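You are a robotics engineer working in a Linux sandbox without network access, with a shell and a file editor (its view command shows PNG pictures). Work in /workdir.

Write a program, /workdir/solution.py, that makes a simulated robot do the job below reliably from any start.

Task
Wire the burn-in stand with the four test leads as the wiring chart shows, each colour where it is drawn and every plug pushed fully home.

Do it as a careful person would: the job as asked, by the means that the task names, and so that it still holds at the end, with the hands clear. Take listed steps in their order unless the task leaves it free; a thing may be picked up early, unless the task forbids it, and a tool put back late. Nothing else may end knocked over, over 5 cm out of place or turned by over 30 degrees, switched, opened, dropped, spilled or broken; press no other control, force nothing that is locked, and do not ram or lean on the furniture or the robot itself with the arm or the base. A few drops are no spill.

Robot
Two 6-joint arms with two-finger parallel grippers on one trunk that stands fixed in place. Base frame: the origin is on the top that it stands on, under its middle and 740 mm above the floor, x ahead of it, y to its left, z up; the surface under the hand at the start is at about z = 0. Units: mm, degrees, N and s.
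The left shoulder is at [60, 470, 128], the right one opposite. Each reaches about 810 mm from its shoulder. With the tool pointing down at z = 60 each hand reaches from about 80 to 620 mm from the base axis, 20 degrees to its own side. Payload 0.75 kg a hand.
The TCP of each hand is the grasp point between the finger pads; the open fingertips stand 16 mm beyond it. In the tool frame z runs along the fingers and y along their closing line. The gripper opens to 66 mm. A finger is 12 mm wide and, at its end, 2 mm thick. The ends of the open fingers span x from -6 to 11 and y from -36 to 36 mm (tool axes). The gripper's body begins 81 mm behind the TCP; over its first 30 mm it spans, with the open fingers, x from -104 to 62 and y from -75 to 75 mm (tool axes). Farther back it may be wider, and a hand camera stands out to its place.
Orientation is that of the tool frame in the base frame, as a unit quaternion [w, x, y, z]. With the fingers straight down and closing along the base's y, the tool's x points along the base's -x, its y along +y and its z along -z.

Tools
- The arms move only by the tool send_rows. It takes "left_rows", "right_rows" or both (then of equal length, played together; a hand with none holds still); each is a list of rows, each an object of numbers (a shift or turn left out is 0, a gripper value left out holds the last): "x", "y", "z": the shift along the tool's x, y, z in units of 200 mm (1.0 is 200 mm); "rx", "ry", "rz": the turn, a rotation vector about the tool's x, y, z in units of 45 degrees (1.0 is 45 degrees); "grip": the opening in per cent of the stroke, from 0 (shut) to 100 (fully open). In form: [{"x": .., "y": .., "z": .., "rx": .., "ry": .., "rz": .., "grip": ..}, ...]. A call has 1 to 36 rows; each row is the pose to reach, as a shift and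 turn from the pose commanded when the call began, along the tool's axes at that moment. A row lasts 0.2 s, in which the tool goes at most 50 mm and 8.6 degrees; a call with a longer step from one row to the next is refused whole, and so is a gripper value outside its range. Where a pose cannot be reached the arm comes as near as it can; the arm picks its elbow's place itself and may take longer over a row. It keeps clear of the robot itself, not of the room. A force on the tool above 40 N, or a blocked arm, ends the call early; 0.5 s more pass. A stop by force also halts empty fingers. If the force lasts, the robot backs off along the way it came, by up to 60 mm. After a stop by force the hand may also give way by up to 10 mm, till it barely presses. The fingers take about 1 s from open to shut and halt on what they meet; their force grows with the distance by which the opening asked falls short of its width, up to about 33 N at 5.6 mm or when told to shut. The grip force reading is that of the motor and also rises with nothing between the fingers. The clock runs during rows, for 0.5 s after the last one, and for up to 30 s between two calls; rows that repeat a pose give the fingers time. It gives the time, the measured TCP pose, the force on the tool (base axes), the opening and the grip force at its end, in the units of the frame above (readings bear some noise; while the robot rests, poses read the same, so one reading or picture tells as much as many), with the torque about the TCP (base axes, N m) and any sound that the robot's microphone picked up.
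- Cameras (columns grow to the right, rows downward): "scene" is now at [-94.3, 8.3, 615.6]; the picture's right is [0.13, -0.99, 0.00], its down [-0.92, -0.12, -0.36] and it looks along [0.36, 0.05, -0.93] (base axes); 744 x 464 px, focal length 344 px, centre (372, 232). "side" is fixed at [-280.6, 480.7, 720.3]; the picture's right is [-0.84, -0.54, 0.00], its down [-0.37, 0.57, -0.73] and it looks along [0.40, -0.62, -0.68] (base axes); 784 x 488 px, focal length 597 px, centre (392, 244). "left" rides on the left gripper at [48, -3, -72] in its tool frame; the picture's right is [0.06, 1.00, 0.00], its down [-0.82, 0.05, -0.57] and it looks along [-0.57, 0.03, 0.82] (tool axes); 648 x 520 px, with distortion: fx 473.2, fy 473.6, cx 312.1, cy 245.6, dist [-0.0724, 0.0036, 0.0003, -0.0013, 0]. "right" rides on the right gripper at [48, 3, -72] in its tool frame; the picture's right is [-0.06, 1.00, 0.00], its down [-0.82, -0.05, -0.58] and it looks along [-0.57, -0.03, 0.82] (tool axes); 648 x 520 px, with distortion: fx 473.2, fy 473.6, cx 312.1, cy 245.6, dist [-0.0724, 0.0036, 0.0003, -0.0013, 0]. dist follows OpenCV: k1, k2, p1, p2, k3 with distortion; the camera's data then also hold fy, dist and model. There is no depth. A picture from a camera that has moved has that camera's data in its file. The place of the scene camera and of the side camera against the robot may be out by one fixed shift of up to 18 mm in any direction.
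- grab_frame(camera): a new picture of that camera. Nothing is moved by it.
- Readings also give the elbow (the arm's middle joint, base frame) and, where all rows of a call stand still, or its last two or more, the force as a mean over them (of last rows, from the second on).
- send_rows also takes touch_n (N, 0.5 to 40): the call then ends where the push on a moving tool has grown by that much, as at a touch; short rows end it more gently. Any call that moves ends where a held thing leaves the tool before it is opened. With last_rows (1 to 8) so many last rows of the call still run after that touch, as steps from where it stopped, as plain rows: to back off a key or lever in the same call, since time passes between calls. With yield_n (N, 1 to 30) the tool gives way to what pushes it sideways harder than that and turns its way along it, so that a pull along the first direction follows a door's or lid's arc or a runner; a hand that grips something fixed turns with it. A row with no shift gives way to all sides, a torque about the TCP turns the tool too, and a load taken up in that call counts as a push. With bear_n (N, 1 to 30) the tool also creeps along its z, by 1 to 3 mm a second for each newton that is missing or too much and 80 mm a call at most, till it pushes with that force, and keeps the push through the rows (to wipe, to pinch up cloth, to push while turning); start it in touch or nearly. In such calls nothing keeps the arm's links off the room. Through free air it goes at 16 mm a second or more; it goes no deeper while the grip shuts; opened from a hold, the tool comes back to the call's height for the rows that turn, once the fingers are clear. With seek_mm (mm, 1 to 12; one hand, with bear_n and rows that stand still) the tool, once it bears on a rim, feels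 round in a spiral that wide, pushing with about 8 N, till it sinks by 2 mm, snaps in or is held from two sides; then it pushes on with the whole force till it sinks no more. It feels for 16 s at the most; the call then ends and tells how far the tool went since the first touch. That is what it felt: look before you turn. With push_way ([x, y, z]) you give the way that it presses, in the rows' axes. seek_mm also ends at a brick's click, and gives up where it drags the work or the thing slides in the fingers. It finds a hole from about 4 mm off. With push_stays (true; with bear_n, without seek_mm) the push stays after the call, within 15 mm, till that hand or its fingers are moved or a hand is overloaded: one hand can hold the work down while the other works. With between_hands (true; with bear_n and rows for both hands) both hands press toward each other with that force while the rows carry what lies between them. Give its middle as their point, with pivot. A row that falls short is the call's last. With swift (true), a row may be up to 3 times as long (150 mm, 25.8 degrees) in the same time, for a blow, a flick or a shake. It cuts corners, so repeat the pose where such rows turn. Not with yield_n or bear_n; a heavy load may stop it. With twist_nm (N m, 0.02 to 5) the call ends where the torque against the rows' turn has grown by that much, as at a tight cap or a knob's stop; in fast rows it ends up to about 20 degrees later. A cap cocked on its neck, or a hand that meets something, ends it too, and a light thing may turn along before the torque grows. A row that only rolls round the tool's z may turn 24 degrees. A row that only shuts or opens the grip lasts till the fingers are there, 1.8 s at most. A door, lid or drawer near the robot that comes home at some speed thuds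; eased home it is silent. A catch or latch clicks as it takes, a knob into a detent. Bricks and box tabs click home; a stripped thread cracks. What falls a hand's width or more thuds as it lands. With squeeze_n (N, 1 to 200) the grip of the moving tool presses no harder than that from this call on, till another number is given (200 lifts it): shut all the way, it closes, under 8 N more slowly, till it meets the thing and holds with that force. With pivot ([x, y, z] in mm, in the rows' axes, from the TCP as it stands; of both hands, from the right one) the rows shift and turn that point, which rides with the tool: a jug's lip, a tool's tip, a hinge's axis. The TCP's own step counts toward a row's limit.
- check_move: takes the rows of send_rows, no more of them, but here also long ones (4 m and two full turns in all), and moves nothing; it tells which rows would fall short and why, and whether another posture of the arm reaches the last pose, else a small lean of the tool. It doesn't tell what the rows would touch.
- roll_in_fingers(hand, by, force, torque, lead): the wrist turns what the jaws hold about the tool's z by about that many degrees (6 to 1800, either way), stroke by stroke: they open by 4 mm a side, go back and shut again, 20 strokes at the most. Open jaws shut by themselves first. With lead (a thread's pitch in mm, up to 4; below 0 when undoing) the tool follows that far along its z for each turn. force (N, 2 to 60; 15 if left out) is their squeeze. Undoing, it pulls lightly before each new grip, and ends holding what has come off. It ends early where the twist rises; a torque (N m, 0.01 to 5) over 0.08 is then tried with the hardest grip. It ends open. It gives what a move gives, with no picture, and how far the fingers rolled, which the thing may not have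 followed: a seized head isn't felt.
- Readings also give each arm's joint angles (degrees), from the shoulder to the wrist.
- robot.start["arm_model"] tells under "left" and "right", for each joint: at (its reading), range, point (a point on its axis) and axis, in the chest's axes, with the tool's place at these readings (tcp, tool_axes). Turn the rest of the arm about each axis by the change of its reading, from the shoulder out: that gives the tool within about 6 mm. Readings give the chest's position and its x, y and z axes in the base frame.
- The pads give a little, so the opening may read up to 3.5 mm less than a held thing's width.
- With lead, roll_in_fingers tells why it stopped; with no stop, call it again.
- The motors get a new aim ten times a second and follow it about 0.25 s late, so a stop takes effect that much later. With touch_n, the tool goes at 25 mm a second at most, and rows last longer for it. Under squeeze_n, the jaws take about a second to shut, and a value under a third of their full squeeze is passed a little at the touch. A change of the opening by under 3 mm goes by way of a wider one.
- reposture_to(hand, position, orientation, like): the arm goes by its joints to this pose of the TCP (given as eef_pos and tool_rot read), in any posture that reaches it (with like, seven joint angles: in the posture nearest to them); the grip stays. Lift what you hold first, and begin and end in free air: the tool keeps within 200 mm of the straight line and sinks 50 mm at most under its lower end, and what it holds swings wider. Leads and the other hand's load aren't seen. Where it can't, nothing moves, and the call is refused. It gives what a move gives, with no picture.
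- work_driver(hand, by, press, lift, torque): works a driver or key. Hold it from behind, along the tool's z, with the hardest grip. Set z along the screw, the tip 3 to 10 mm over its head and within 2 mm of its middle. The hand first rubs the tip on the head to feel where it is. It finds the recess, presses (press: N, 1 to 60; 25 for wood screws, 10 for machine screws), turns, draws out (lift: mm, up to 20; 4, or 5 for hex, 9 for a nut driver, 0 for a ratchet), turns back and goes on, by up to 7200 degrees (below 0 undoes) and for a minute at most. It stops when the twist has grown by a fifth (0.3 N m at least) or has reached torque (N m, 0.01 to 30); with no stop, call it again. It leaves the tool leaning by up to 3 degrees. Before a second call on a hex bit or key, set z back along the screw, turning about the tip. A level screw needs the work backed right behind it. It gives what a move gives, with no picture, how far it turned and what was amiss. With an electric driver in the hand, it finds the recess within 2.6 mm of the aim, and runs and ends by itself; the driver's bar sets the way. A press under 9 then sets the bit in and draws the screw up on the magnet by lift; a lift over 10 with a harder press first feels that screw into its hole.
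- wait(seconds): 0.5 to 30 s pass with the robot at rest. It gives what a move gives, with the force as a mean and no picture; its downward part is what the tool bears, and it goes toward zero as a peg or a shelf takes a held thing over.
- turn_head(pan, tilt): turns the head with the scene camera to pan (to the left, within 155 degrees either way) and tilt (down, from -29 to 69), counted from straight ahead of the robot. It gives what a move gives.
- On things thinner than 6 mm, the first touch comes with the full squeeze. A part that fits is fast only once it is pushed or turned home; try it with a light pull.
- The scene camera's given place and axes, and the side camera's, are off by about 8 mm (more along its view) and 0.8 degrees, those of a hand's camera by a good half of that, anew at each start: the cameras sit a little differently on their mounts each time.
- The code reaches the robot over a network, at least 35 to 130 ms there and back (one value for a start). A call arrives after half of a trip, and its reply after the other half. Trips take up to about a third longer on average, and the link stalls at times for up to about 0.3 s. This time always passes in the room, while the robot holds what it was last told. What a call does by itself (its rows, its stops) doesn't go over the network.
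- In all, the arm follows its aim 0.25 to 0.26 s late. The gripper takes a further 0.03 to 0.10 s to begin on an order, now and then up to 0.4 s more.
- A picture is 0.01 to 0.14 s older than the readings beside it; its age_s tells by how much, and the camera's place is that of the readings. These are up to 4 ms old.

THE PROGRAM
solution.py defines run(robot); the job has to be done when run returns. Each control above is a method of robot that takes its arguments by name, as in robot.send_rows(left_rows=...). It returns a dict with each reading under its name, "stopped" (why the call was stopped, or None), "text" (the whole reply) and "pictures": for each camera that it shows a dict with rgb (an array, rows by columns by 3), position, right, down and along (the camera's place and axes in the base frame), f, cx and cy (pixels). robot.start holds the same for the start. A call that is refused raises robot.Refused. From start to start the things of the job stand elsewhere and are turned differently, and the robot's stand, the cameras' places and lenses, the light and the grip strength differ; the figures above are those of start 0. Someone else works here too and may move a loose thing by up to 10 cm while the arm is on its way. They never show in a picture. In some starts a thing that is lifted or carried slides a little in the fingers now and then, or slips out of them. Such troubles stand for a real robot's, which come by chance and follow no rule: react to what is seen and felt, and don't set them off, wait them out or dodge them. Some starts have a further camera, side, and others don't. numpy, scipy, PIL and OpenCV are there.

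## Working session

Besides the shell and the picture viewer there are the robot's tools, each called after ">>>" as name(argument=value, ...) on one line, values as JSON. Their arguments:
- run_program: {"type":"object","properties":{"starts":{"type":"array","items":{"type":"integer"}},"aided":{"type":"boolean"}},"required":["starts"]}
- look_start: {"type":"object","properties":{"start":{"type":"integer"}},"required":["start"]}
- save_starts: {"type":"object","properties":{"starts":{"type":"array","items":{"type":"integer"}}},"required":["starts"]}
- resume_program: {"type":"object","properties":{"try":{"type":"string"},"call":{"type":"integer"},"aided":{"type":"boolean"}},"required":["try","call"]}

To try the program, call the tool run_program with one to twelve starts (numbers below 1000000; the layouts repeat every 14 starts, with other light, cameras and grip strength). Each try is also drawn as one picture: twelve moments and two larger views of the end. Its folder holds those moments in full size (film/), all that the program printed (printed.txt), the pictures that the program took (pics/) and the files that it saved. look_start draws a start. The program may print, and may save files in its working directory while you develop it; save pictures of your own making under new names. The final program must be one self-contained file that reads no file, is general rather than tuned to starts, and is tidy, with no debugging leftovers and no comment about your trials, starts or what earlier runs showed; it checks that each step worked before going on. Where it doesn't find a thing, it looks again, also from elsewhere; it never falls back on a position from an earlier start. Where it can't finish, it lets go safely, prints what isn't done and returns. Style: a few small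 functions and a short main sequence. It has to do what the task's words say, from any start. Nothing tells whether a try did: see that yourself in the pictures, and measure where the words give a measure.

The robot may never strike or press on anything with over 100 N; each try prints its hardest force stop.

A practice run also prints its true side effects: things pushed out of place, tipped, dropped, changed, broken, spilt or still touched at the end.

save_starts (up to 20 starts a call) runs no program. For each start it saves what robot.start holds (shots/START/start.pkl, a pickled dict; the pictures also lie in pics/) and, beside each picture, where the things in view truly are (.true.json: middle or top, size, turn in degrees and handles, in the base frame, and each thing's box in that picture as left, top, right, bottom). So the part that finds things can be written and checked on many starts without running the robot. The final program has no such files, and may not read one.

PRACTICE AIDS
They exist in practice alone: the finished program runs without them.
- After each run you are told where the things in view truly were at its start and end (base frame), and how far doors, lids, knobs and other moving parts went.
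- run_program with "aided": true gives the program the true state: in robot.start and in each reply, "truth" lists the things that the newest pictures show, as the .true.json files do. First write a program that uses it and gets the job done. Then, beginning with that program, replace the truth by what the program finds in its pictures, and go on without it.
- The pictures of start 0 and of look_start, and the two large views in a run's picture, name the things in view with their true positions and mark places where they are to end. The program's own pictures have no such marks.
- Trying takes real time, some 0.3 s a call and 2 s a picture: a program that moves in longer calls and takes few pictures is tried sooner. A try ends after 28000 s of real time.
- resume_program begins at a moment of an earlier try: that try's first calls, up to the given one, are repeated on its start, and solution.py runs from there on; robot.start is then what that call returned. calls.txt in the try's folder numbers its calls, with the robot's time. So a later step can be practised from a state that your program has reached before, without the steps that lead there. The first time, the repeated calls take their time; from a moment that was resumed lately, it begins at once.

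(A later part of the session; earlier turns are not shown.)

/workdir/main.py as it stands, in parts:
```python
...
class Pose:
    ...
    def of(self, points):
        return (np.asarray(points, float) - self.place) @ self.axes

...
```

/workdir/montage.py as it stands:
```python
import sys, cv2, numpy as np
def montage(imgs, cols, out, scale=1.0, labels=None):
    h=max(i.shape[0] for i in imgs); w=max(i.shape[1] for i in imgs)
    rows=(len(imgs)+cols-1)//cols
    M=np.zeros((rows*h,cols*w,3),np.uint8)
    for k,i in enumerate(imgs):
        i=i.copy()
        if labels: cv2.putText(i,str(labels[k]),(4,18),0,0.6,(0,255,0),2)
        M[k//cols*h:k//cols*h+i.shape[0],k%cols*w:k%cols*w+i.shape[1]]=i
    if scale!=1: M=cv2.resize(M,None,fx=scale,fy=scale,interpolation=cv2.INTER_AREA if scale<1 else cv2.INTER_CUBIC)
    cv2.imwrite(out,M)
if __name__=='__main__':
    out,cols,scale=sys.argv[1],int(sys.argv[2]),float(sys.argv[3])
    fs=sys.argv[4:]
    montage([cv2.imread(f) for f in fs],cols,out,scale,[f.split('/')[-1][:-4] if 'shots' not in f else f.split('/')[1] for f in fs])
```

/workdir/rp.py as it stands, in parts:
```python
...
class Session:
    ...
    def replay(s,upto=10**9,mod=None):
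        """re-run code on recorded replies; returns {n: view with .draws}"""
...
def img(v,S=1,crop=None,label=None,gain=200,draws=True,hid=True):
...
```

```bash
cd /workdir && sed -n 760,1050p main.py; cat build.py; cat rnd.py; cat lg.sh seg.sh
```

```text
def pick_up(hand, colour, plug, bench):
    """Takes a plug from the table and returns the grip that it is held with."""
    plug, landing, pinned = overlook(hand, colour, plug, bench)
    plug, grip = close_in(hand, colour, plug, landing, bench)
    get_astride(hand, plug, grip, landing, bench)
    if grip[0] < -BODY_HALF:
        drag_out(hand)
        raise Trouble("the plug lay too near the stand")
    shut_on(hand, colour, plug, grip)
    lift(hand, -(45 if pinned else 15) * plug.axes[:, 0])
    see_held(hand, colour)
    return grip


def see_held(hand, colour):
    """Finds anew how the plug sits in the fingers and returns the view, with the plug hidden."""
    if hand.opening < 9:
        hand.held = None
        raise Trouble("the plug has slipped out of the fingers")
    view, outline, plug = hand.look(), plug_outline(colour), hand.tool @ hand.held
    still = fit_outline(view, outline, plug, [0.03] * 6, (2,))
    guesses = [plug] if still.agree > 0.5 else [plug @ Pose((x, 0, z)) for x in (-6, 0, 6, 12) for z in (-5, 0, 5)]
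    moved = best_fit(view, outline, guesses, (6, .5, 3, .7, 8, 1))
    LOG("held", (hand.tool.inverse() @ moved).place, turn_of(pointing(0) @ hand.tool.axes.T @ moved.axes), moved.agree, still.agree)  #D
    if moved.agree > max(0.5, still.agree + 0.12):
        hand.held = hand.tool.inverse() @ moved
    plug = hand.tool @ hand.held
    view.hide(plug.at(body_corners()), 3)
    view.hide(plug.at([(x, y, 1) for x in (BODY_HALF, TIP[0]) for y in (-2, 2)]), 4)
    return view


def let_go(hand, way=Z):
    hand.grip(AJAR)
    hand.held = None
    hand.move(hand.tool.shifted(30 * way))


def put_down(hand, socket, bench):
    """Lays the held plug on a free part of the table near its socket, its pin toward the stand."""
    goals = [place @ hand.held.inverse() for place in bench.free_places(hand, socket)]
    goal = next((goal for goal in goals if gets_to(hand, goal, bench)), goals[0])
    LOG("put down", goal.place)  #D
    hand.travel(goal.shifted(20 * Z), CARRY)
    lower_onto_table(hand, goal)
    let_go(hand)


# ---------------------------------------------------------------- at a socket

def before(disc, held, gap):
    """The tool's pose with the pin on a socket's axis, a gap short of its mouth."""
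    return disc @ Pose(-TIP - gap * X) @ held.inverse()


def serves(hand, socket, held=grip_pose(Pose()).inverse()):
    return socket.pose.place[1] * hand.side > -130 and hand.reaches(before(socket.pose, held, -PIN))


def over(socket):
    """The pose from which the open hand looks at a socket."""
    return Pose(socket.pose.place + (-55, 0, 57), pointing(TILT, socket.pose.heading()))


def sight_socket(hand, socket):
    """Takes an empty socket's pose as this hand sees it."""
    for shift in (0 * X, 15 * Z - 20 * X, 20 * Y, -20 * Y):
        disc = nearest(find_discs(hand.look_from(over(socket).shifted(shift)), socket.colour), socket.pose.place, 35)
        if disc:
            LOG("disc", disc.place, turn_of(disc.axes), disc.agree, disc.seen)  #D
            socket.pose = disc
            return
    raise Trouble("the socket is not in sight")


def refit_disc(view, colour, disc, reach=12):
    fit = fit_outline(view, disc_outline(colour), disc, (4, 4, 4, .1, .3, .3), (reach, 7, 4, 2, 2))
    return fit if fit.agree > 0.7 else disc


def track(hand, socket, disc, reach=12):
    """The disc's pose after another look, and the pin's tip in the disc's frame."""
    disc = refit_disc(see_held(hand, socket.lead), socket.colour, disc, reach)
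    tip = disc.of((hand.tool @ hand.held).at(TIP))
    LOG("track", "tip", tip, "turn", turn_of(disc.axes.T @ hand.tool.axes @ hand.held.axes), disc.place, disc.agree, disc.seen)  #D
    return disc, tip


def enter(hand, socket):
    """Brings the pin up to the socket by sight and into its mouth by feel. Returns the disc's pose."""
    disc = socket.pose
    hand.travel(before(disc, hand.held, 35), CARRY)
    for _ in range(3):
        disc, tip = track(hand, socket, disc, 20)
        for gap in (17, 5):
            hand.move(before(disc, hand.held, gap))
            disc, tip = track(hand, socket, disc)
        for _ in range(4):
            if tip[0] > -8 and length(tip[1:]) < 1.3:
                break
            hand.run_up(before(disc, hand.held, 3.5), -25 * disc.axes[:, 0])
            disc, tip = track(hand, socket, disc)
        hand.heard = ""
        hand.seek(disc.axes[:, 0])
        disc, tip = track(hand, socket, disc)
        if "snap" in hand.heard or tip[0] > 4.5 and length(tip[1:]) < 4:
            return disc
        hand.settle(before(disc, hand.held, 35), 5)
    raise Trouble("the pin does not find the hole")


def push_home(hand, way):
    """Pushes in small steps till the plug has snapped in, and takes the push back before the fingers open.

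    The soft arm's command runs well ahead of the tool. At first the hand gives way to side forces. Far to
    the side the shoulder soon has no more to give, and the rest of the push comes from reaching outward.
    """
    ahead = np.zeros(3)
    for _ in range(30):
        push, lead = -hand.force @ way, ahead @ way
        if push > (14 if "snap" in hand.heard else 27) or length(hand.force) > 34:
            break
        step = (5.5 if push < 0.6 * lead else 3) * way + np.clip(0.35 * (hand.force + push * way), -2.5, 2.5)
        goal = hand.tool.shifted(step if lead < 52 else 2.5 * hand.outward(hand.tool))
        hand.move(goal)
        ahead = 0 * ahead if hand.stopped else ahead + goal.place - hand.tool.place
        LOG("  push", hand.tool.place, hand.force, ahead)  #D
        if hand.stopped:
            break
    hand.move(hand.tool.shifted(-0.9 * ahead), 8)
    LOG("pushed", push, hand.heard, "eased", hand.force)  #D
    let_go(hand, Z - 0.4 * way)


def see_seated(hand, socket):
    """The pose of the plug in a socket and the gap that it lacks to be home, or None if there is no plug."""
    hand.travel(over(socket), 0)
    view = hand.look()
    fingers = view.hidden.copy()
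    view.hide(socket.pose.at(body_corners() - BODY_HALF * X), 3)
    disc = refit_disc(view, socket.colour, socket.pose)
    view.hidden = fingers
    view.hide(disc_outline(socket.colour)(view.camera.place, disc)[0], 3)
    guesses = [disc @ Pose(-(BODY_HALF + gap) * X) for gap in (0, 4, 8, 12)]
    plug = best_fit(view, plug_outline(socket.lead), guesses, (5, 1, .3, 6, 1, 2))
    LOG("seated", disc.of(plug.place) + BODY_HALF * X, plug.agree, disc.place - socket.pose.place, disc.agree, disc.seen)  #D
    return (plug, -disc.of(plug.place)[0] - BODY_HALF) if plug.agree > 0.5 else None


def make_sure(hand, socket):
    """Looks whether a socket's plug is home. One that is not is taken anew and pushed."""
    for pushes in range(4):
        seated = see_seated(hand, socket)
        socket.filled_by, socket.home = seated and hand, bool(seated) and seated[1] < (1.2 if pushes else 0.8)
        if not seated or socket.home or pushes == 3:
            return
        goal = grip_pose(seated[0]).shifted(-1.5 * Z)
        hand.grip(AJAR)
        hand.move(goal.shifted(25 * Z))
        hand.settle(goal, 2)
        hand.grip(0)
        hand.heard = "snap" if seated[1] < 2 and not pushes else ""
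        push_home(hand, socket.pose.axes[:, 0])


# ---------------------------------------------------------------- the job

def next_job(bench):
    """The socket and plug to begin with, in the order that lays the fewest cables over loose plugs.

    Where even that order would bury a plug, that one comes first, marked to be laid aside.
    """
    pairs = {socket: plug for socket, plug in bench.pairs().items() if socket.failures < 7}

    @cache
    def covers(filled, twin_waits, socket):
        twin, (x, y, _) = bench.twin(filled), pairs[socket].place - filled.pose.place
        blocks = 4 * np.exp(-(y / 55) ** 2) * np.clip((x + 95) / 40, 0, 1)
        return blocks + crowding(pairs[socket], cable(filled.pose, pairs[twin] if twin_waits else twin.pose))

    def risk(socket, waiting):
        low, high = sorted((socket.pose.place[1], pairs[socket].place[1]))
        passed = [other for other in waiting if low < pairs[other].place[1] < high]
        filled = [s for s in pairs if s not in waiting]
        return (sum(0.6 if other.lead == socket.lead else 0.3 for other in passed)
                + min(sum(covers(s, bench.twin(s) in waiting, socket) for s in filled), BURIED) + total(waiting - {socket}))

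    @cache
    def total(waiting):
        return min((risk(socket, waiting) for socket in waiting), default=0)

    if pairs:
        first = min(pairs, key=lambda socket: risk(socket, frozenset(pairs)) + 1.5 * socket.failures)
        buried = [s for s in pairs if s is not first and not s.failures and covers(first, bench.twin(first) in pairs, s) > BURIED]
        LOG("risk", total(frozenset(pairs)), max([covers(first, bench.twin(first) in pairs, s) for s in pairs if s is not first], default=0))  #D
        return (buried[0], pairs[buried[0]], True) if buried else (first, pairs[first], False)


def choose_hand(hands, socket, plug, bench):
    """A hand that gets at the plug, if possible one that also gets at the socket."""
    order = sorted(hands, key=lambda hand: (not serves(hand, socket), -hand.side * (socket.pose.place[1] + plug.place[1])))
    return next((hand for hand in order if find_grip(hand, plug, bench)), order[0])


def do_job(hand, socket, plug, aside, bench):
    """Puts a plug into its socket, or lays it on a free place if it is in the way or this hand or grip will not do."""
    LOG("=== job", hand.name, socket.lead, socket.pose.place, np.r_[plug.place[:2], plug.heading()], "aside" * aside)  #D
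    direct = not aside and serves(hand, socket)
    if direct:
        sight_socket(hand, socket)
    tilt = pick_up(hand, socket.lead, plug, bench)[1]
    if not (direct and tilt > 0 and serves(hand, socket, hand.held)):
        socket.failures += 0.5
        return recover(hand, socket, bench)
    push_home(hand, enter(hand, socket).axes[:, 0])
    make_sure(hand, socket)
    if not socket.filled_by:
        raise Trouble("the plug has not stayed in the socket")


def recover(hand, socket, bench):
    """Frees the hand without dropping a plug and looks how things lie now."""
    if hand.held and hand.opening > 5:
        put_down(hand, socket, bench)
    else:
        let_go(hand)
    hand.travel(Pose([*hand.tool.place[:2], CRUISE], hand.tool.axes))
    hand.grip(100)
    bench.sweep(hand)


def search(hands, bench, again):
    for hand in hands:
        bench.sweep(hand, again)
        hand.park()


def wire(hands, bench):
    """Fills the empty sockets one by one. Where no plug is at hand, it searches the table again."""
    for again in range(4):
        if bench.empty():
            search(hands, bench, again)
        if not again and len(bench.pairs()) < len(bench.empty()):
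            continue
        while job := next_job(bench):
            socket, plug, aside = job
            hand = choose_hand(hands, socket, plug, bench)
            try:
                do_job(hand, socket, plug, aside, bench)
            except Trouble as trouble:
                LOG("TROUBLE", str(trouble))  #D
                socket.failures += 1
                recover(hand, socket, bench)
            hand.grip(100)
            hand.park()


def check_all(hands, bench):
    """Looks at every plug once more, since a cable may have been pulled. Tells whether all were still in."""
    empty = len(bench.empty())
    for hand in hands:
        for socket in bench.sockets:
            if socket.filled_by is hand:
                hand.travel(over(socket))
                make_sure(hand, socket)
        hand.park()
    return len(bench.empty()) == empty


def run(robot):
    hands = [Hand(robot, name) for name in ("left", "right")]
    for hand in hands:
        hand.park()
    try:
        for hand in hands:
            calibrate(hand)
        bench = Bench(find_sockets(hands))
    except Trouble as trouble:
        print("Not done: no lead is plugged in, as", trouble)
        for hand in hands:
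            hand.park()
        return
    for _ in range(3):
        wire(hands, bench)
        if check_all(hands, bench):
            break
    for number, socket in enumerate(bench.sockets, 1):
        if not socket.home:
            print(f"Not done: no {socket.lead} plug is home in coloured socket {number} from the left")
import sys
s=open('/workdir/main.py').read()
if len(sys.argv)>1: s=''.join(l for l in s.splitlines(True) if not l.rstrip().endswith('#D'))
else: s+=open('/workdir/devtail.py').read()
open('/workdir/solution.py','w').write(s); compile(s,'solution','exec'); print(len(s.splitlines()),'lines')

_RNG = np.random.default_rng(5)
def next_job(bench):
    pairs = [(s, p) for s, p in bench.pairs().items() if s.failures < 4]
    return min(pairs, key=lambda pair: _RNG.random() - 0.3 * pair[0].failures, default=None)
#!/bin/bash
# compact log: lg.sh RUN
grep -E "===|TROUBLE|seated|REFUSED|put down|clutter|limit at|plugs|Error|shut (1[3-9]|[0-9]\.|[2-9][0-9])|None" runs/$1/log.txt | grep -v -E "^ *[0-9]+ seated \[-?0\.[0-7]" | grep -v -E "clutter.*\(0.00 0.0. 0.0. .*\) 0$" | sed -E '/seated|shut/! s/\.[0-9]([] ])/\1/g; s/stopped in row.*limit at/LIMIT/; s/\(the readings.*//' | cut -c1-${2:-170}
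#!/bin/bash
# seg.sh RUN FROM TO [width]
awk -v a=$2 -v b=$3 '$1>=a && $1<=b' runs/$1/log.txt | sed -E 's/stopped in row ([0-9]+) \([a-z]+ hand\):/r\1/; s/; the commanded pose.*//; s/the force on the tool passed its limit at/LIMIT/; s/\(the readings.*//; s/it sank and bears.*/sank/' | cut -c1-${4:-150}
```

>>> run_program(starts=[143,153,140,152], aided=true)

```text
start 143: the program ran to its end; ended at 749 s after 724 calls; force stops 0; side effects: none; picture: runs/028_start143/film.png
truly, at the start (base frame, mm): black test lead middle [65.0, 292.0, 3.0]; black plug middle [178.0, 356.0, 7.0], turned -76.0 degrees; black plug middle [195.0, 288.0, 7.0], turned -76.0 degrees; red test lead middle [80.0, 151.0, 3.0]; red plug middle [199.0, 204.0, 7.0], turned -82.0 degrees; red plug middle [209.0, 135.0, 7.0], turned -82.0 degrees; blue test lead middle [63.0, -67.0, 3.0]; blue plug middle [177.0, -3.0, 7.0], turned -76.0 degrees; blue plug middle [194.0, -70.0, 7.0], turned -76.0 degrees; yellow test lead middle [103.0, -234.0, 3.0]; yellow plug middle [233.0, -244.0, 7.0], turned -110.0 degrees; yellow plug middle [209.0, -310.0, 7.0], turned -110.0 degrees; wiring chart middle [507.0, 122.0, 133.0], turned -93.0 degrees
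truly, at the end (base frame, mm): black test lead middle [161.0, 172.0, 19.0]; black plug middle [279.0, 250.0, 38.0], turned -90.0 degrees; black plug middle [279.0, 78.0, 38.0], turned -90.0 degrees; red test lead middle [164.0, 197.0, 18.0]; red plug middle [279.0, 300.0, 38.0], turned -90.0 degrees; red plug middle [279.0, 125.0, 38.0], turned -90.0 degrees; blue test lead middle [162.0, -112.0, 16.0]; blue plug middle [279.0, -25.0, 38.0], turned -90.0 degrees; blue plug middle [279.0, -200.0, 38.0], turned -90.0 degrees; yellow test lead middle [177.0, -114.0, 21.0]; yellow plug middle [279.0, 22.0, 38.0], turned -90.0 degrees; yellow plug middle [279.0, -250.0, 38.0], turned -90.0 degrees

start 153: the program ran to its end; ended at 832 s after 793 calls; force stops 0; side effects: none; picture: runs/028_start153/film.png
truly, at the start (base frame, mm): black test lead middle [103.0, 302.0, 3.0]; black plug middle [216.0, 366.0, 7.0], turned -76.0 degrees; black plug middle [233.0, 299.0, 7.0], turned -76.0 degrees; red test lead middle [120.0, 63.0, 3.0]; red plug middle [240.0, 113.0, 7.0], turned -83.0 degrees; red plug middle [249.0, 43.0, 7.0], turned -83.0 degrees; blue test lead middle [41.0, -70.0, 4.0]; blue plug middle [153.0, 0.0, 7.0], turned -73.0 degrees; blue plug middle [169.0, -66.0, 7.0], turned -76.0 degrees; yellow test lead middle [10.0, -157.0, 4.0]; yellow plug middle [135.0, -128.0, 7.0], turned -93.0 degrees; yellow plug middle [134.0, -197.0, 7.0], turned -93.0 degrees; wiring chart middle [530.0, 45.0, 133.0], turned -91.0 degrees
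truly, at the end (base frame, mm): black test lead middle [162.0, 176.0, 20.0]; black plug middle [279.0, 250.0, 38.0], turned -90.0 degrees; black plug middle [278.0, 78.0, 38.0], turned -90.0 degrees; red test lead middle [162.0, 201.0, 18.0]; red plug middle [279.0, 300.0, 38.0], turned -90.0 degrees; red plug middle [279.0, 125.0, 38.0], turned -90.0 degrees; blue test lead middle [189.0, -83.0, 25.0]; blue plug middle [279.0, -25.0, 38.0], turned -90.0 degrees; blue plug middle [279.0, -200.0, 38.0], turned -91.0 degrees; yellow test lead middle [185.0, -124.0, 22.0]; yellow plug middle [278.0, 22.0, 38.0], turned -89.0 degrees; yellow plug middle [279.0, -250.0, 38.0], turned -90.0 degrees

start 140: the program ran to its end; ended at 850 s after 731 calls; force stops 0; side effects: none; picture: runs/028_start140/film.png
truly, at the start (base frame, mm): black test lead middle [-9.0, 187.0, 3.0]; black plug middle [118.0, 217.0, 7.0], turned -92.0 degrees; black plug middle [116.0, 147.0, 7.0], turned -92.0 degrees; red test lead middle [109.0, -100.0, 3.0]; red plug middle [190.0, 2.0, 7.0], turned -54.0 degrees; red plug middle [232.0, -55.0, 7.0], turned -54.0 degrees; blue test lead middle [70.0, -202.0, 3.0]; blue plug middle [188.0, -140.0, 7.0], turned -77.0 degrees; blue plug middle [196.0, -208.0, 7.0], turned -81.0 degrees; yellow test lead middle [99.0, -275.0, 4.0]; yellow plug middle [223.0, -260.0, 7.0], turned -98.0 degrees; yellow plug middle [221.0, -328.0, 7.0], turned -102.0 degrees; wiring chart middle [531.0, -139.0, 133.0], turned -93.0 degrees
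truly, at the end (base frame, mm): black test lead middle [162.0, 76.0, 19.0]; black plug middle [279.0, 150.0, 38.0], turned -91.0 degrees; black plug middle [279.0, -22.0, 38.0], turned -90.0 degrees; red test lead middle [162.0, 99.0, 18.0]; red plug middle [279.0, 200.0, 38.0], turned -90.0 degrees; red plug middle [279.0, 25.0, 38.0], turned -90.0 degrees; blue test lead middle [162.0, -209.0, 16.0]; blue plug middle [279.0, -125.0, 38.0], turned -90.0 degrees; blue plug middle [279.0, -300.0, 38.0], turned -90.0 degrees; yellow test lead middle [176.0, -214.0, 21.0]; yellow plug middle [279.0, -78.0, 38.0], turned -90.0 degrees; yellow plug middle [279.0, -350.0, 38.0], turned -90.0 degrees

start 152: the program ran to its end; ended at 736 s after 668 calls; force stops 0; side effects: none; picture: runs/028_start152/film.png
truly, at the start (base frame, mm): black test lead middle [80.0, 280.0, 3.0]; black plug middle [208.0, 303.0, 7.0], turned -95.0 degrees; black plug middle [201.0, 234.0, 7.0], turned -95.0 degrees; red test lead middle [117.0, 52.0, 3.0]; red plug middle [237.0, 101.0, 7.0], turned -83.0 degrees; red plug middle [246.0, 32.0, 7.0], turned -83.0 degrees; blue test lead middle [104.0, -84.0, 3.0]; blue plug middle [232.0, -56.0, 7.0], turned -93.0 degrees; blue plug middle [228.0, -125.0, 7.0], turned -93.0 degrees; yellow test lead middle [-6.0, -259.0, 3.0]; yellow plug middle [124.0, -256.0, 7.0], turned -104.0 degrees; yellow plug middle [107.0, -324.0, 7.0], turned -104.0 degrees; wiring chart middle [530.0, -171.0, 133.0], turned -93.0 degrees
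truly, at the end (base frame, mm): black test lead middle [160.0, 64.0, 19.0]; black plug middle [279.0, 150.0, 38.0], turned -90.0 degrees; black plug middle [279.0, -22.0, 38.0], turned -90.0 degrees; red test lead middle [161.0, 111.0, 18.0]; red plug middle [279.0, 200.0, 38.0], turned -90.0 degrees; red plug middle [279.0, 25.0, 38.0], turned -90.0 degrees; blue test lead middle [161.0, -209.0, 16.0]; blue plug middle [278.0, -125.0, 38.0], turned -90.0 degrees; blue plug middle [279.0, -300.0, 38.0], turned -91.0 degrees; yellow test lead middle [176.0, -215.0, 21.0]; yellow plug middle [278.0, -78.0, 38.0], turned -90.0 degrees; yellow plug middle [279.0, -350.0, 38.0], turned -90.0 degrees; wiring chart middle [530.0, -171.0, 133.0], turned -93.0 degrees
```

```bash
cd /workdir && cp main.py main_v4.py; for r in 028_start143 028_start153 028_start140 028_start152; do echo "## $r"; ./lg.sh $r 150; grep -E "===|pushed|seated" runs/$r/log.txt | awk '/===/{printf "\n%s %s %s %s:", $1,$4,$5,$7} /pushed/{printf " P%.0f%s", $3, ($0~/snap/?"s":"")} /seated/{printf " g%s", substr($3,2)}'; echo; cat runs/$r/printed.txt | tail -3; done
```

```text
## 028_start143
  74 plugs {red: ([206 135 9] [194 204 9]), yel: (), blu: ([173 -3 15]), bla: ([173 355 15] [191 287 14])}
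  85 plugs {red: ([206 135 9] [194 204 9]), yel: ([220 -341 -22] [246 -277 -20]), blu: ([210 -99 12] [191 -24 10]), bla: ([173 355 15] [191 287 14])}
  89 === job right blue [303 -202 47] [210 -99 12] 
 147 === job left red [288 124 35] [206 135 9] 
 203 === job right blue [292 -26 37] [197 -28 11] 
 267 === job right yellow [291 20 36] [246 -277 -20] 
 334 === job right yellow [302 -254 44] [212 -334 -24] 
 389 seated [-4.6 0.2 -0.0] 1.00 [-0.3 0.2 0.1] 1.00 0.66
 414 === job left black [291 77 33] [191 287 14] 
 472 seated [-6.2 0.1 -0.2] 0.96 [-0.4 0.0 0.3] 1.00 0.70
 500 === job left red [292 304 27] [193 203 9] 
 547 seated [-1.0 -0.1 0.0] 1.00 [0.3 -0.4 -0.5] 1.00 0.61
 595 === job left black [290 250 32] [173 353 14] 
 649 seated [-6.3 -0.1 -0.1] 1.00 [-0.0 0.4 0.4] 1.00 0.70

89 right blue -202.4: P17s g0.3
147 left red 124.0: P18s g0.5
203 right blue -26.8: P15s g0.2
267 right yellow 20.5: P22s g0.5
334 right yellow -254.2: P27 g-4.6 P19s g-0.4
414 left black 77.6: P28 g-6.2 P17s g-0.0
500 left red 304.5: P23s g-1.0 P18s g-0.7
595 left black 250.5: P29 g-6.3 P19s g-0.1 g-0.7 g-0.2 g0.1 g0.3 g0.4 g0.1 g0.2 g-0.4
## 028_start153
  74 plugs {red: ([247 129 9] [257 62 8]), yel: (), blu: ([159 9 19] [178 -54 16]), bla: ([219 385 16] [237 317 16])}
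  85 plugs {red: ([238 46 9] [247 129 9]), yel: ([117 -186 -2] [122 -124 -1]), blu: ([143 -2 19] [162 -68 16]), bla: ([219 385 16] [237 317 16])}
  90 === job left black [297 79 43] [237 317 16] aside
 112 put down [211 189 19]
 131 plugs {red: ([247 129 8] [257 62 8]), yel: ([117 -186 -2] [122 -124 -1]), blu: ([159 9 19] [178 -54 16]), bla: ([219 215 -0] [218 385 17])}
 136 === job left red [296 303 39] [247 129 8] 
 190 === job left red [293 125 43] [256 58 9] 
 248 seated [-5.3 0.6 -0.2] 1.00 [-0.2 0.2 0.2] 1.00 0.66
 274 === job right yellow [290 -262 34] [117 -186 -2] 
 328 === job right blue [288 -211 34] [178 -54 16] 
 381 === job right blue [301 -24 46] [139 -2 28] 
 443 === job right yellow [299 22 45] [141 -122 0] 
 502 seated [-4.4 -0.8 0.0] 0.95 [-0.5 -0.2 0.2] 1.00 0.66
 526 seated [0.8 -0.4 -0.1] 0.96 [-0.8 -0.4 0.2] 1.00 0.64
 533 === job left black [297 79 43] [213 204 0] 
 597 seated [-1.9 -0.2 -0.0] 0.95 [-0.1 0.1 0.2] 1.00 0.70
 661 === job left black [297 251 41] [218 385 17] 

90 left black 79.0:
136 left red 303.1: P17s g-0.1
190 left red 125.3: P28 g-5.3 P20s g0.5
274 right yellow -262.8: P17s g0.1
328 right blue -211.8: P15s g0.4
381 right blue -24.3: P24s g0.2
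443 right yellow 22.7: P20 g-4.4 P15s g0.8
533 left black 79.0: P28 g-1.9 P18s g-0.1
661 left black 251.2: P18s g0.3 g-0.2 g0.3 g0.5 g-0.1 g0.6 g0.3 g0.0 g0.0
## 028_start140
  77 plugs {red: ([187 -0 41] [234 -52 41]), yel: (), blu: (), bla: ([125 214 3] [113 141 3])}
  88 plugs {red: ([228 -68 38] [192 -12 38]), yel: ([220 -337 -9] [219 -268 -6]), blu: ([191 -219 11] [188 -153 15]), bla: ([125 214 3] [113 141 3])}
  93 === job left black [290 -31 40] [113 141 3] aside
 114 put down [206 69 18]
 133 plugs {red: ([187 -0 41] [234 -52 41]), yel: ([220 -337 -9] [219 -268 -6]), blu: ([191 -219 11] [188 -153 15]), bla: ([129 214 36] [222 80 3])}
 138 === job left red [283 192 31] [187 -0 41] 
 209 === job right red [285 15 39] [232 -58 42] 
 275 === job right blue [297 -134 47] [190 -158 13] 
 330 === job right yellow [293 -87 45] [219 -268 -6] 
 384 === job right yellow [301 -364 42] [219 -339 -10] 
 425 seated [-1.5 0.2 -0.1] 0.99 [0.8 0.0 0.7] 1.00 0.70
 439 seated [-1.1 0.3 -0.1] 1.00 [0.5 0.0 0.8] 1.00 0.70
 445 === job right blue [299 -312 42] [192 -222 -2] 
 495 === job left black [278 141 27] [129 214 36] 
 557 === job left black [290 -31 40] [214 59 0] 
 621 seated [-1.6 -0.1 -0.0] 0.74 [0.1 0.8 1.0] 1.00 0.70
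 658 seated [-0.8 0.0 -0.1] 0.96 [0.8 -0.5 1.0] 1.00 0.70
 681 seated [5.5 0.1 -0.1] 0.62 [-0.1 0.8 0.8] 1.00 0.70
 713 seated [-0.9 0.3 -0.0] 0.98 [0.8 0.2 0.6] 1.00 0.69
 728 seated [-0.8 0.2 -0.1] 1.00 [1.0 0.1 0.7] 1.00 0.69

93 left black -31.5:
138 left red 192.3: P25s g-0.2
209 right red 15.4: P24s g0.2
275 right blue -134.7: P14s g0.2
330 right yellow -87.2: P14s g0.6
384 right yellow -364.0: P16s g-1.5 P16s g-1.1
445 right blue -312.8: P17s g0.1
495 left black 141.8: P23s g-0.6
557 left black -31.5: P20 g-1.6 P14s g-0.2 g-0.6 g-0.8 P15s g-0.2 g5.5 g0.4 g0.3 g0.1 g0.2 g-0.9 P16s g-0.8
## 028_start152
  77 plugs {red: ([229 102 2] [248 33 2]), yel: (), blu: ([227 -52 -8]), bla: ([188 233 -9] [199 303 -9])}
  88 plugs {red: ([241 42 9] [229 102 2]), yel: ([106 -318 -11] [120 -249 -11]), blu: ([225 -115 -0] [229 -44 -1]), bla: ([188 233 -9] [199 303 -9])}
  92 === job right blue [293 -294 39] [225 -115 -0] aside
 112 put down [212 -220 18]
 131 plugs {red: ([241 42 9] [229 102 2]), yel: ([106 -318 -11] [121 -249 -11]), blu: ([217 -215 -1] [230 -46 12]), bla: ([188 233 -9] [199 303 -9])}
 137 === job right blue [296 -108 26] [230 -46 12] 
 198 === job left red [300 41 40] [240 39 10] 
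 263 === job left black [300 -5 35] [188 233 -9] 
 337 === job left red [304 218 40] [242 111 3] 
 394 === job right yellow [296 -60 32] [121 -249 -11] 
 455 === job right yellow [297 -345 38] [108 -317 -12] 
 508 === job left black [308 167 46] [205 307 -9] 
 568 === job right blue [293 -294 39] [217 -215 -6] 
 633 seated [0.8 0.0 -0.2] 0.99 [-0.2 -0.9 0.5] 1.00 0.66
 639 seated [2.7 -0.1 -0.1] 0.76 [-0.0 -1.3 0.4] 1.00 0.66

92 right blue -294.6:
137 right blue -108.6: P15s g-0.3
198 left red 41.1: P25s g0.6
263 left black -5.4: P24s g0.1
337 left red 218.1: P17s g-0.2
394 right yellow -60.7: P15s g0.1
455 right yellow -345.4: P15s g0.0
508 left black 167.4: P34s g0.4
568 right blue -294.6: P19s g-0.2 g-0.3 g0.5 g0.8 g2.7 g-0.3 g-0.4 g0.2 g-0.3
```

View /workdir/runs/028_start153/film.png

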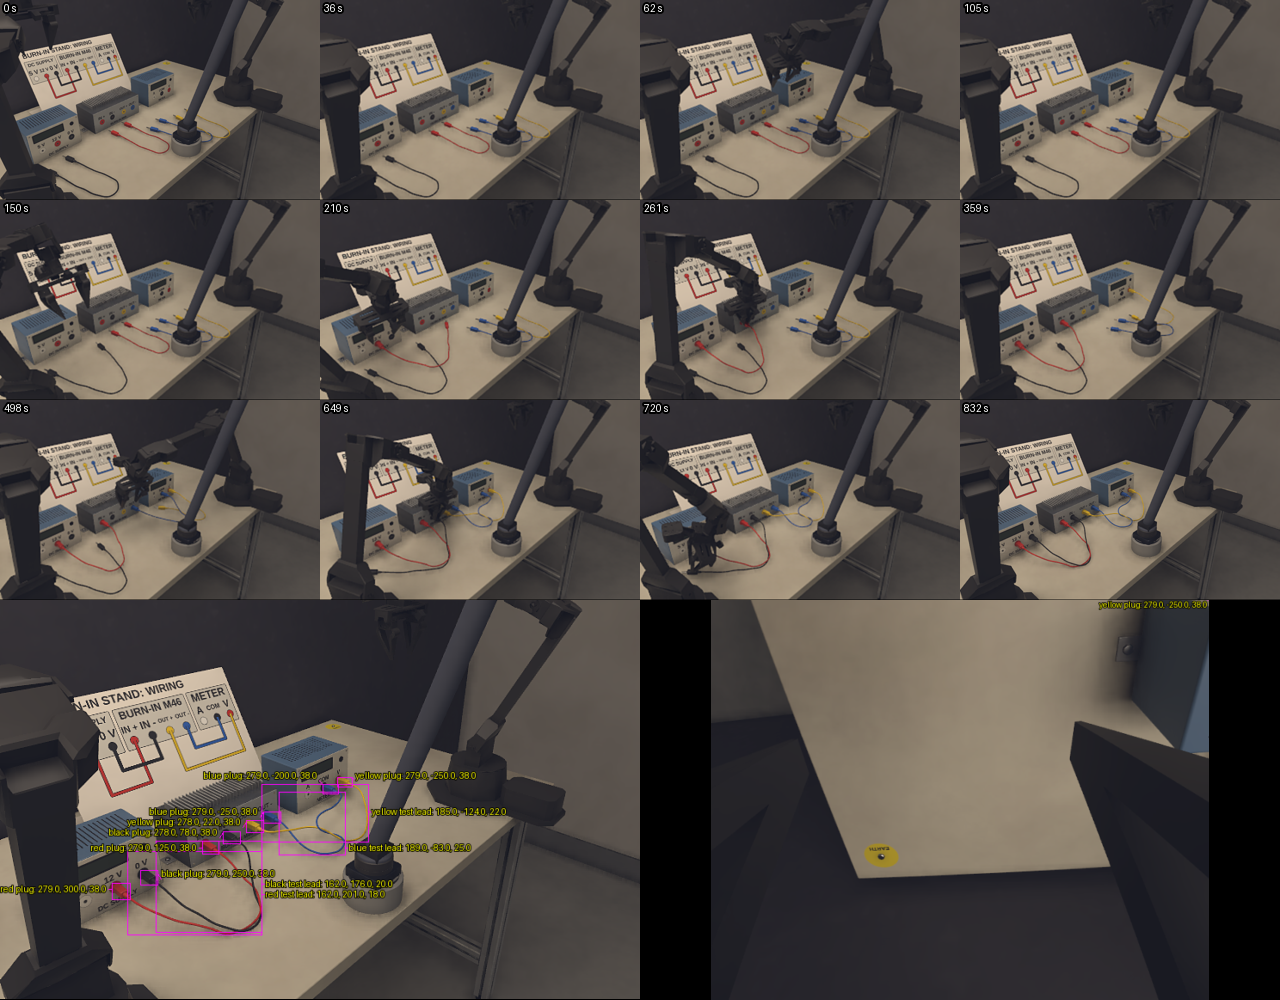

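```bash
cd /workdir && cat rp.py; cat devtail.py; ./seg.sh 028_start140 615 690; ./seg.sh 028_start152 625 642
```

```text
"""offline helpers: load a run's calls, rebuild Views with current main.py, draw overlays"""
import pickle, glob, cv2, numpy as np, types, sys, os
from montage import montage
np.set_printoptions(precision=1,suppress=True,linewidth=170)
def load(src='/workdir/main.py'):
    m=types.ModuleType('m'); s=open(src).read()
    if '======== dev harness' not in s: s+=open('/workdir/devtail.py').read()
    exec(compile(s,src,'exec'),m.__dict__); return m
m=load()
class Done(BaseException): pass
class Session:
    def __init__(s,run):
        s.dir=f'/workdir/runs/{run}'; s.start,s.calls=pickle.load(open(s.dir+'/calls.pkl','rb'))
        fs=sorted(f for f in glob.glob(s.dir+'/pics/*.png') if not os.path.basename(f).startswith('000_'))
        fs.sort(key=lambda f:int(os.path.basename(f).split('_')[0]))
        idx=[i for i,c in enumerate(s.calls) if c[0]=='grab_frame']
        s.files=dict(zip([i+1 for i in idx],fs)); s.hands={}
    def reply(s,n):
        name,kw,r=s.calls[n-1]; r=dict(r)
        if name=='grab_frame':
            c=kw['camera']; r['pictures']={c:dict(r['pictures'][c],rgb=cv2.imread(s.files[n])[:,:,::-1].copy())}
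        return r
    def reading(s,n):
        for name,kw,r in s.calls[:n][::-1]:
            if 'left_eef_pos' in r: return r
        return s.start
    def hand(s,name):
        if name not in s.hands:
            bot=types.SimpleNamespace(start=s.start); h=m.Hand(bot,name); s.hands[name]=h
            ns=[n for n in s.files if s.calls[n-1][1]['camera']==name][:4]
            vs=[s.view(n) for n in ns]; v=vs[0]
            v.shade['black'],v.camera,v.hidden=np.min([q.shade['black'] for q in vs],axis=0),h.mount,0*v.hidden
            h.true_mount=m.fit_outline(v,m.open_fingers_outline,m.Pose(),(5,5,5,.3,.3,.3),(45,25,10,5,3,2,2)).inverse()@h.mount
        return s.hands[name]
    def view(s,n):
        h=s.hand(s.calls[n-1][1]['camera']); h.read(s.reading(n)); h.robot=types.SimpleNamespace(grab_frame=lambda camera:s.reply(n))
        v=h.look(); v.hand=h; return v
    def truth(s,n,name=''):
        return [t for t in s.calls[n-1][2].get('truth',[]) if name in t['name']]
    def replay(s,upto=10**9,mod=None):
        """re-run code on recorded replies; returns {n: view with .draws}"""
        mod=mod or load(s.dir+'/solution.py'); views={}; st={'n':0}
        class Bot:
            start=s.start; replay=True
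            class Refused(Exception): pass
            def __getattr__(b,name):
                def call(**kw):
                    st['n']+=1
                    if st['n']>min(upto,len(s.calls)) or s.calls[st['n']-1][0]!=name: raise Done()
                    r=s.reply(st['n'])
                    if 'refused' in r: raise Bot.Refused(r['refused'])
                    return r
                return call
        def seen(v,h): v.draws=[]; v.tool=h.tool; views[st['n']]=v
        def draw(v,outline,pose):
            if hasattr(v,'draws'): v.draws.append((v.project(outline(v.camera.place,pose)[0]),pose))
        mod.SEEN,mod.DRAW=seen,draw
        try: mod.run(Bot())
        except Done: pass
        s.views=views; s.lines=mod._LINES; return views
def img(v,S=1,crop=None,label=None,gain=200,draws=True,hid=True):
    im=np.clip(np.clip(v.rgb[:,:,::-1],0,None)**0.85*gain,0,255).astype(np.uint8).copy()
    if S!=1: im=cv2.resize(im,None,fx=S,fy=S,interpolation=cv2.INTER_CUBIC)
    if hid:
        cs,_=cv2.findContours(v.hidden,cv2.RETR_LIST,cv2.CHAIN_APPROX_NONE)
        cv2.drawContours(im,[((c+.5)*S).astype(np.int32) for c in cs],-1,(0,120,200),1)
    if draws:
        for px,pose in getattr(v,'draws',[]):
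            for q in px:
                if np.all(np.isfinite(q)) and abs(q).max()<3000: cv2.circle(im,tuple(np.round((q+.5)*S-.5).astype(int)),1 if S>1.5 else 0,(0,255,0) if pose.agree>.6 else (255,0,255),-1)
    im=im[::-1,::-1]
    if crop: im=im[int(crop[1]*S):int(crop[3]*S),int(crop[0]*S):int(crop[2]*S)]
    im=im.copy()
    if label is not None: cv2.putText(im,str(label),(3,16),0,.55,(0,255,255),2)
    return im
if __name__=='__main__':
    # rp.py run cols scale crop|- n1 n2 ...
    S=Session(sys.argv[1]); ns=[int(a) for a in sys.argv[5:]]; V=S.replay(max(ns))
    crop=None if sys.argv[4]=='-' else [int(a) for a in sys.argv[4].split(',')]; sc=float(sys.argv[3])
    montage([img(V[n],max(sc,1),crop,n) for n in ns],int(sys.argv[2]),'/workdir/v/a.png',min(sc,1))


# ======== dev harness
import pickle as _pk, traceback as _tb, re as _re
_LINES, _CALLS, _LIMIT = [], [], 1500
def _fmt(a):
    if isinstance(a, np.ndarray): return "[" + " ".join(f"{v:.1f}" for v in a.ravel()) + "]"
    if isinstance(a, (float, np.floating)): return f"{a:.2f}"
    if isinstance(a, dict): return "{" + ", ".join(f"{k}: {_fmt(v)}" for k, v in a.items()) + "}"
    if isinstance(a, (list, tuple)): return "(" + " ".join(_fmt(v) for v in a) + ")"
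    return str(a)
def LOG(*a): _LINES.append(f"{len(_CALLS):4d} " + " ".join(_fmt(v) for v in a))
def DRAW(view, outline, pose): pass
def SEEN(view, hand): pass
class _Rec:
    def __init__(s, robot): s._r = robot; s.start = robot.start; s.Refused = robot.Refused
    def __getattr__(s, name):
        def call(**kw):
            if _CALLS and max(c[2].get("clock", 0) for c in _CALLS[-4:]) > _LIMIT: raise SystemError("dev time limit")
            try: r = getattr(s._r, name)(**kw)
            except s._r.Refused as e:
                _CALLS.append((name, kw, {"refused": str(e)})); LOG("REFUSED", name, str(e)[:200]); raise
            keep = dict(r); keep["pictures"] = {c: {k: v for k, v in p.items() if k != "rgb"} for c, p in r.get("pictures", {}).items()}
            _CALLS.append((name, kw, keep))
            if name == "send_rows":
                h = "left" if "left_rows" in kw else "right"
                heard = [l for l in r["text"].split("\n") if l.startswith("heard")]
                if heard or "bear_n" in kw or (r["stopped"] and "touch_n" not in kw):
                    LOG("  .", {k: v for k, v in kw.items() if k in ("bear_n", "seek_mm")}, np.array(r[h + "_eef_pos"]), "F", np.array(r[h + "_contact_force"]), r[h + "_gripper_width"], heard, r["stopped"] or "")
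            return r
        return call
_run = run
def run(robot):
    try: _run(_Rec(robot))
    except Exception: _LINES.append(_tb.format_exc()); print("CRASH", _tb.format_exc()[-300:])
    finally:
        if getattr(robot, "replay", False) is not True:
            open("log.txt", "w").write("\n".join(_LINES) + "\n"); _pk.dump((robot.start, _CALLS), open("calls.pkl", "wb"))
 615   push [265.6 -29.2 52.7] [-22.4 25.7 -0.3] [56.5 5.7 9.6]
 616 pushed 20.36  eased [-3.1 0.2 5.5]
 621 seated [-1.6 -0.1 -0.0] 0.74 [0.1 0.8 1.0] 1.00 0.70
 627   push [264.4 -28.1 46.0] [-3.1 6.5 3.1] [5.5 0.4 1.2]
 628   push [264.5 -28.0 46.0] [-4.9 2.9 7.0] [10.7 3.1 2.3]
 629   push [264.6 -27.7 45.9] [-5.9 5.6 5.5] [16.0 4.4 4.9]
 630   push [264.8 -27.5 45.8] [-6.7 0.9 4.0] [21.1 6.7 6.9]
 631   push [265.0 -27.1 46.1] [-8.2 5.9 1.3] [26.4 7.2 7.9]
 632   push [265.0 -27.0 46.1] [-9.0 1.6 3.7] [31.7 9.8 8.4]
 633   . {} [265.5 -26.5 46.4] F [-10.4 2.6 4.4] 12.00 (heard: snap) 
 633   push [265.5 -26.5 46.4] [-10.4 2.6 4.4] [36.6 10.5 9.4]
 634   push [266.2 -26.3 46.3] [-11.0 3.9 2.4] [41.3 11.9 11.0]
 635   push [266.5 -26.2 46.4] [-12.1 4.8 2.8] [46.4 13.9 11.7]
 636   push [266.6 -26.1 46.4] [-14.0 3.5 3.9] [51.6 16.2 12.7]
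 637   push [266.7 -26.0 46.7] [-15.0 9.9 -3.5] [52.5 13.8 12.4]
 638 pushed 14.20 snapheard: snap eased [-2.6 1.9 2.2]
 643 seated [-0.2 -0.2 -0.0] 0.68 [-0.4 0.9 0.8] 1.00 0.67
 652 seated [-0.6 0.1 -0.0] 0.99 [0.7 0.1 0.9] 1.00 0.70
 658 seated [-0.8 0.0 -0.1] 0.96 [0.8 -0.5 1.0] 1.00 0.70
 663   push [265.9 145.3 47.7] [-2.5 1.8 3.9] [3.0 -0.1 0.8]
 664   push [265.9 145.5 47.7] [-4.3 2.7 4.5] [6.0 0.6 2.1]
 665   push [266.0 145.6 47.8] [-5.0 2.6 4.5] [8.8 1.8 3.6]
 666   push [266.5 145.9 47.8] [-8.4 2.1 3.2] [13.7 2.9 5.1]
 667   push [267.0 146.1 48.0] [-11.2 3.0 3.2] [18.6 4.1 5.9]
 668   push [267.2 146.2 48.6] [-12.7 4.0 2.7] [23.8 5.7 6.4]
 669   push [267.5 146.3 48.6] [-15.5 3.6 1.9] [28.9 7.8 7.2]
 670 pushed 15.20 snap eased [0.0 -1.6 0.5]
 675 seated [-0.2 0.1 -0.0] 0.96 [0.6 -0.7 1.3] 1.00 0.70
 681 seated [5.5 0.1 -0.1] 0.62 [-0.1 0.8 0.8] 1.00 0.70
 689 seated [0.4 0.1 -0.2] 1.00 [-0.4 0.1 0.3] 1.00 0.69
 627 seated [0.5 -0.3 -0.2] 0.97 [0.2 -0.9 -0.1] 1.00 0.66
 633 seated [0.8 0.0 -0.2] 0.99 [-0.2 -0.9 0.5] 1.00 0.66
 639 seated [2.7 -0.1 -0.1] 0.76 [-0.0 -1.3 0.4] 1.00 0.66
```

```bash
cd /workdir && cat > t40.py <<'E'
from rp import *
import sys
ims=[]
for run,ns in (('028_start140',(621,643,681,658)),('028_start152',(639,633))):
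    S=Session(run); V=S.replay(max(ns))
    for n in ns:
        v=V[n]; best=max(v.draws[1:],key=lambda d:d[1].agree); c=best[0].mean(0)
        v.draws=[v.draws[0],best]
        cx,cy=648-c[0],520-c[1]
        ims.append(img(v,3,(cx-70,cy-80,cx+70,cy+80),n,gain=330))
montage(ims,3,'/workdir/v/a.png',1)
E
python3 t40.py
```

```text
(no output)
```

View /workdir/v/a.png

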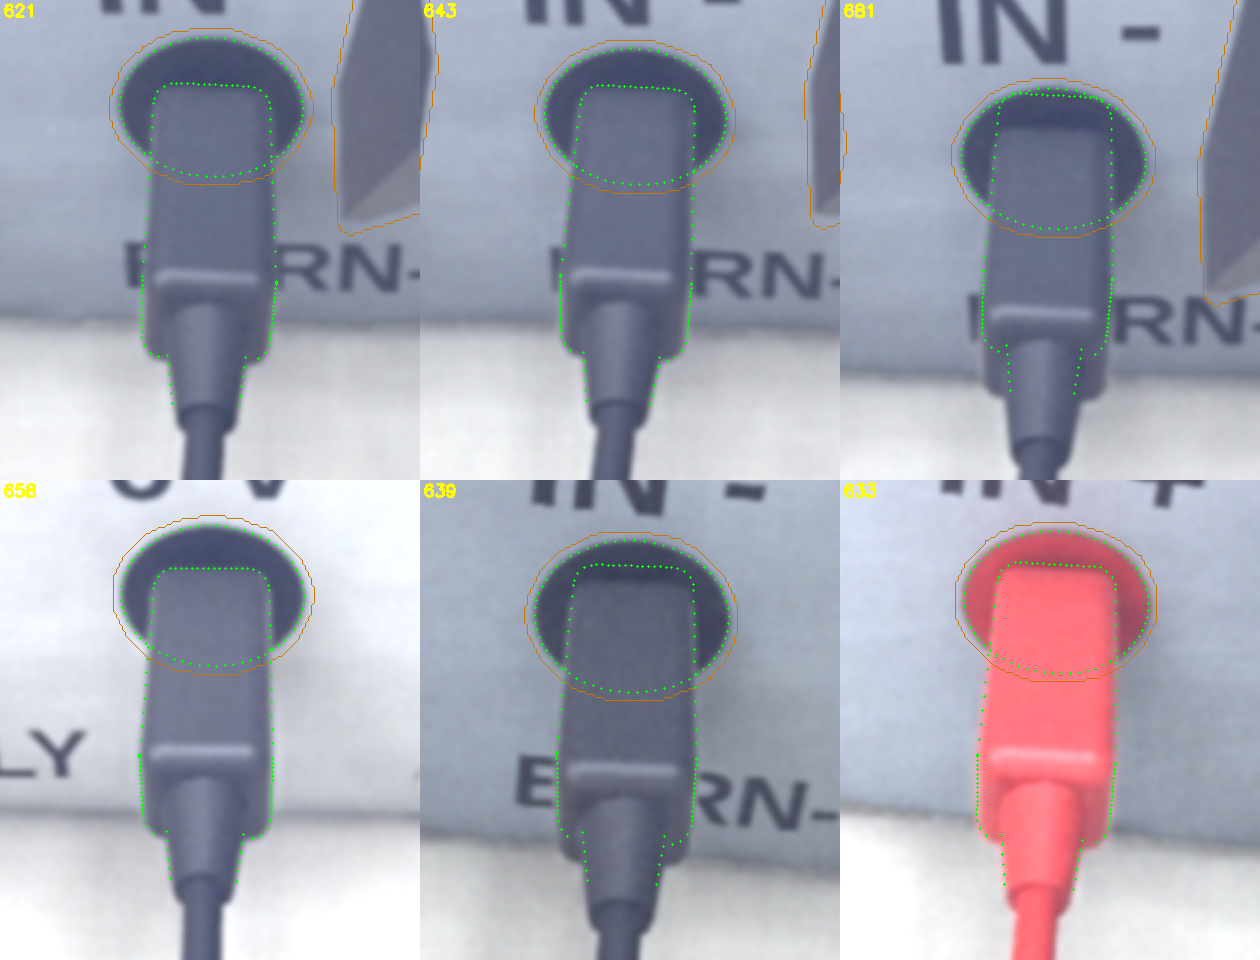

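```bash
cd /workdir && cat > t41.py <<'E'
from rp import *
for run,ns in (('028_start140',(621,643,681,658)),('028_start152',(639,633))):
    S=Session(run); V=S.replay(max(ns))
    for n in ns:
        v=V[n]; disc=v.draws[0][1]
        print(n,' '.join(f"{disc.of(p.place)[0]+14.9:.1f}/{p.agree:.2f}" for _,p in v.draws[1:]))
E
python3 t41.py
```

```text
621 -1.8/0.54 -1.8/0.54 -1.8/0.52 -1.6/0.74 -1.8/0.72 0.4/0.58 5.2/0.55 -4.9/0.37
643 -0.2/0.68 -0.2/0.67 -0.2/0.67 4.2/0.65 1.5/0.53 4.1/0.66 -8.3/0.32 -2.9/0.42
681 -0.1/0.59 -0.2/0.61 -0.1/0.57 5.6/0.60 2.3/0.45 5.5/0.62 28.1/0.17 -0.3/0.44
658 -0.8/0.96 -0.8/0.96 -0.8/0.96 -0.1/0.90 -0.9/0.96 0.7/0.82 21.6/0.21 -1.0/0.93
639 2.5/0.75 2.7/0.76 2.8/0.75 3.1/0.73 2.1/0.73 2.8/0.72 30.5/0.36 -1.4/0.40
633 0.8/0.99 0.8/0.99 0.7/0.99 0.8/0.99 0.7/0.99 2.2/0.96 25.9/0.09 -2.7/0.59
```

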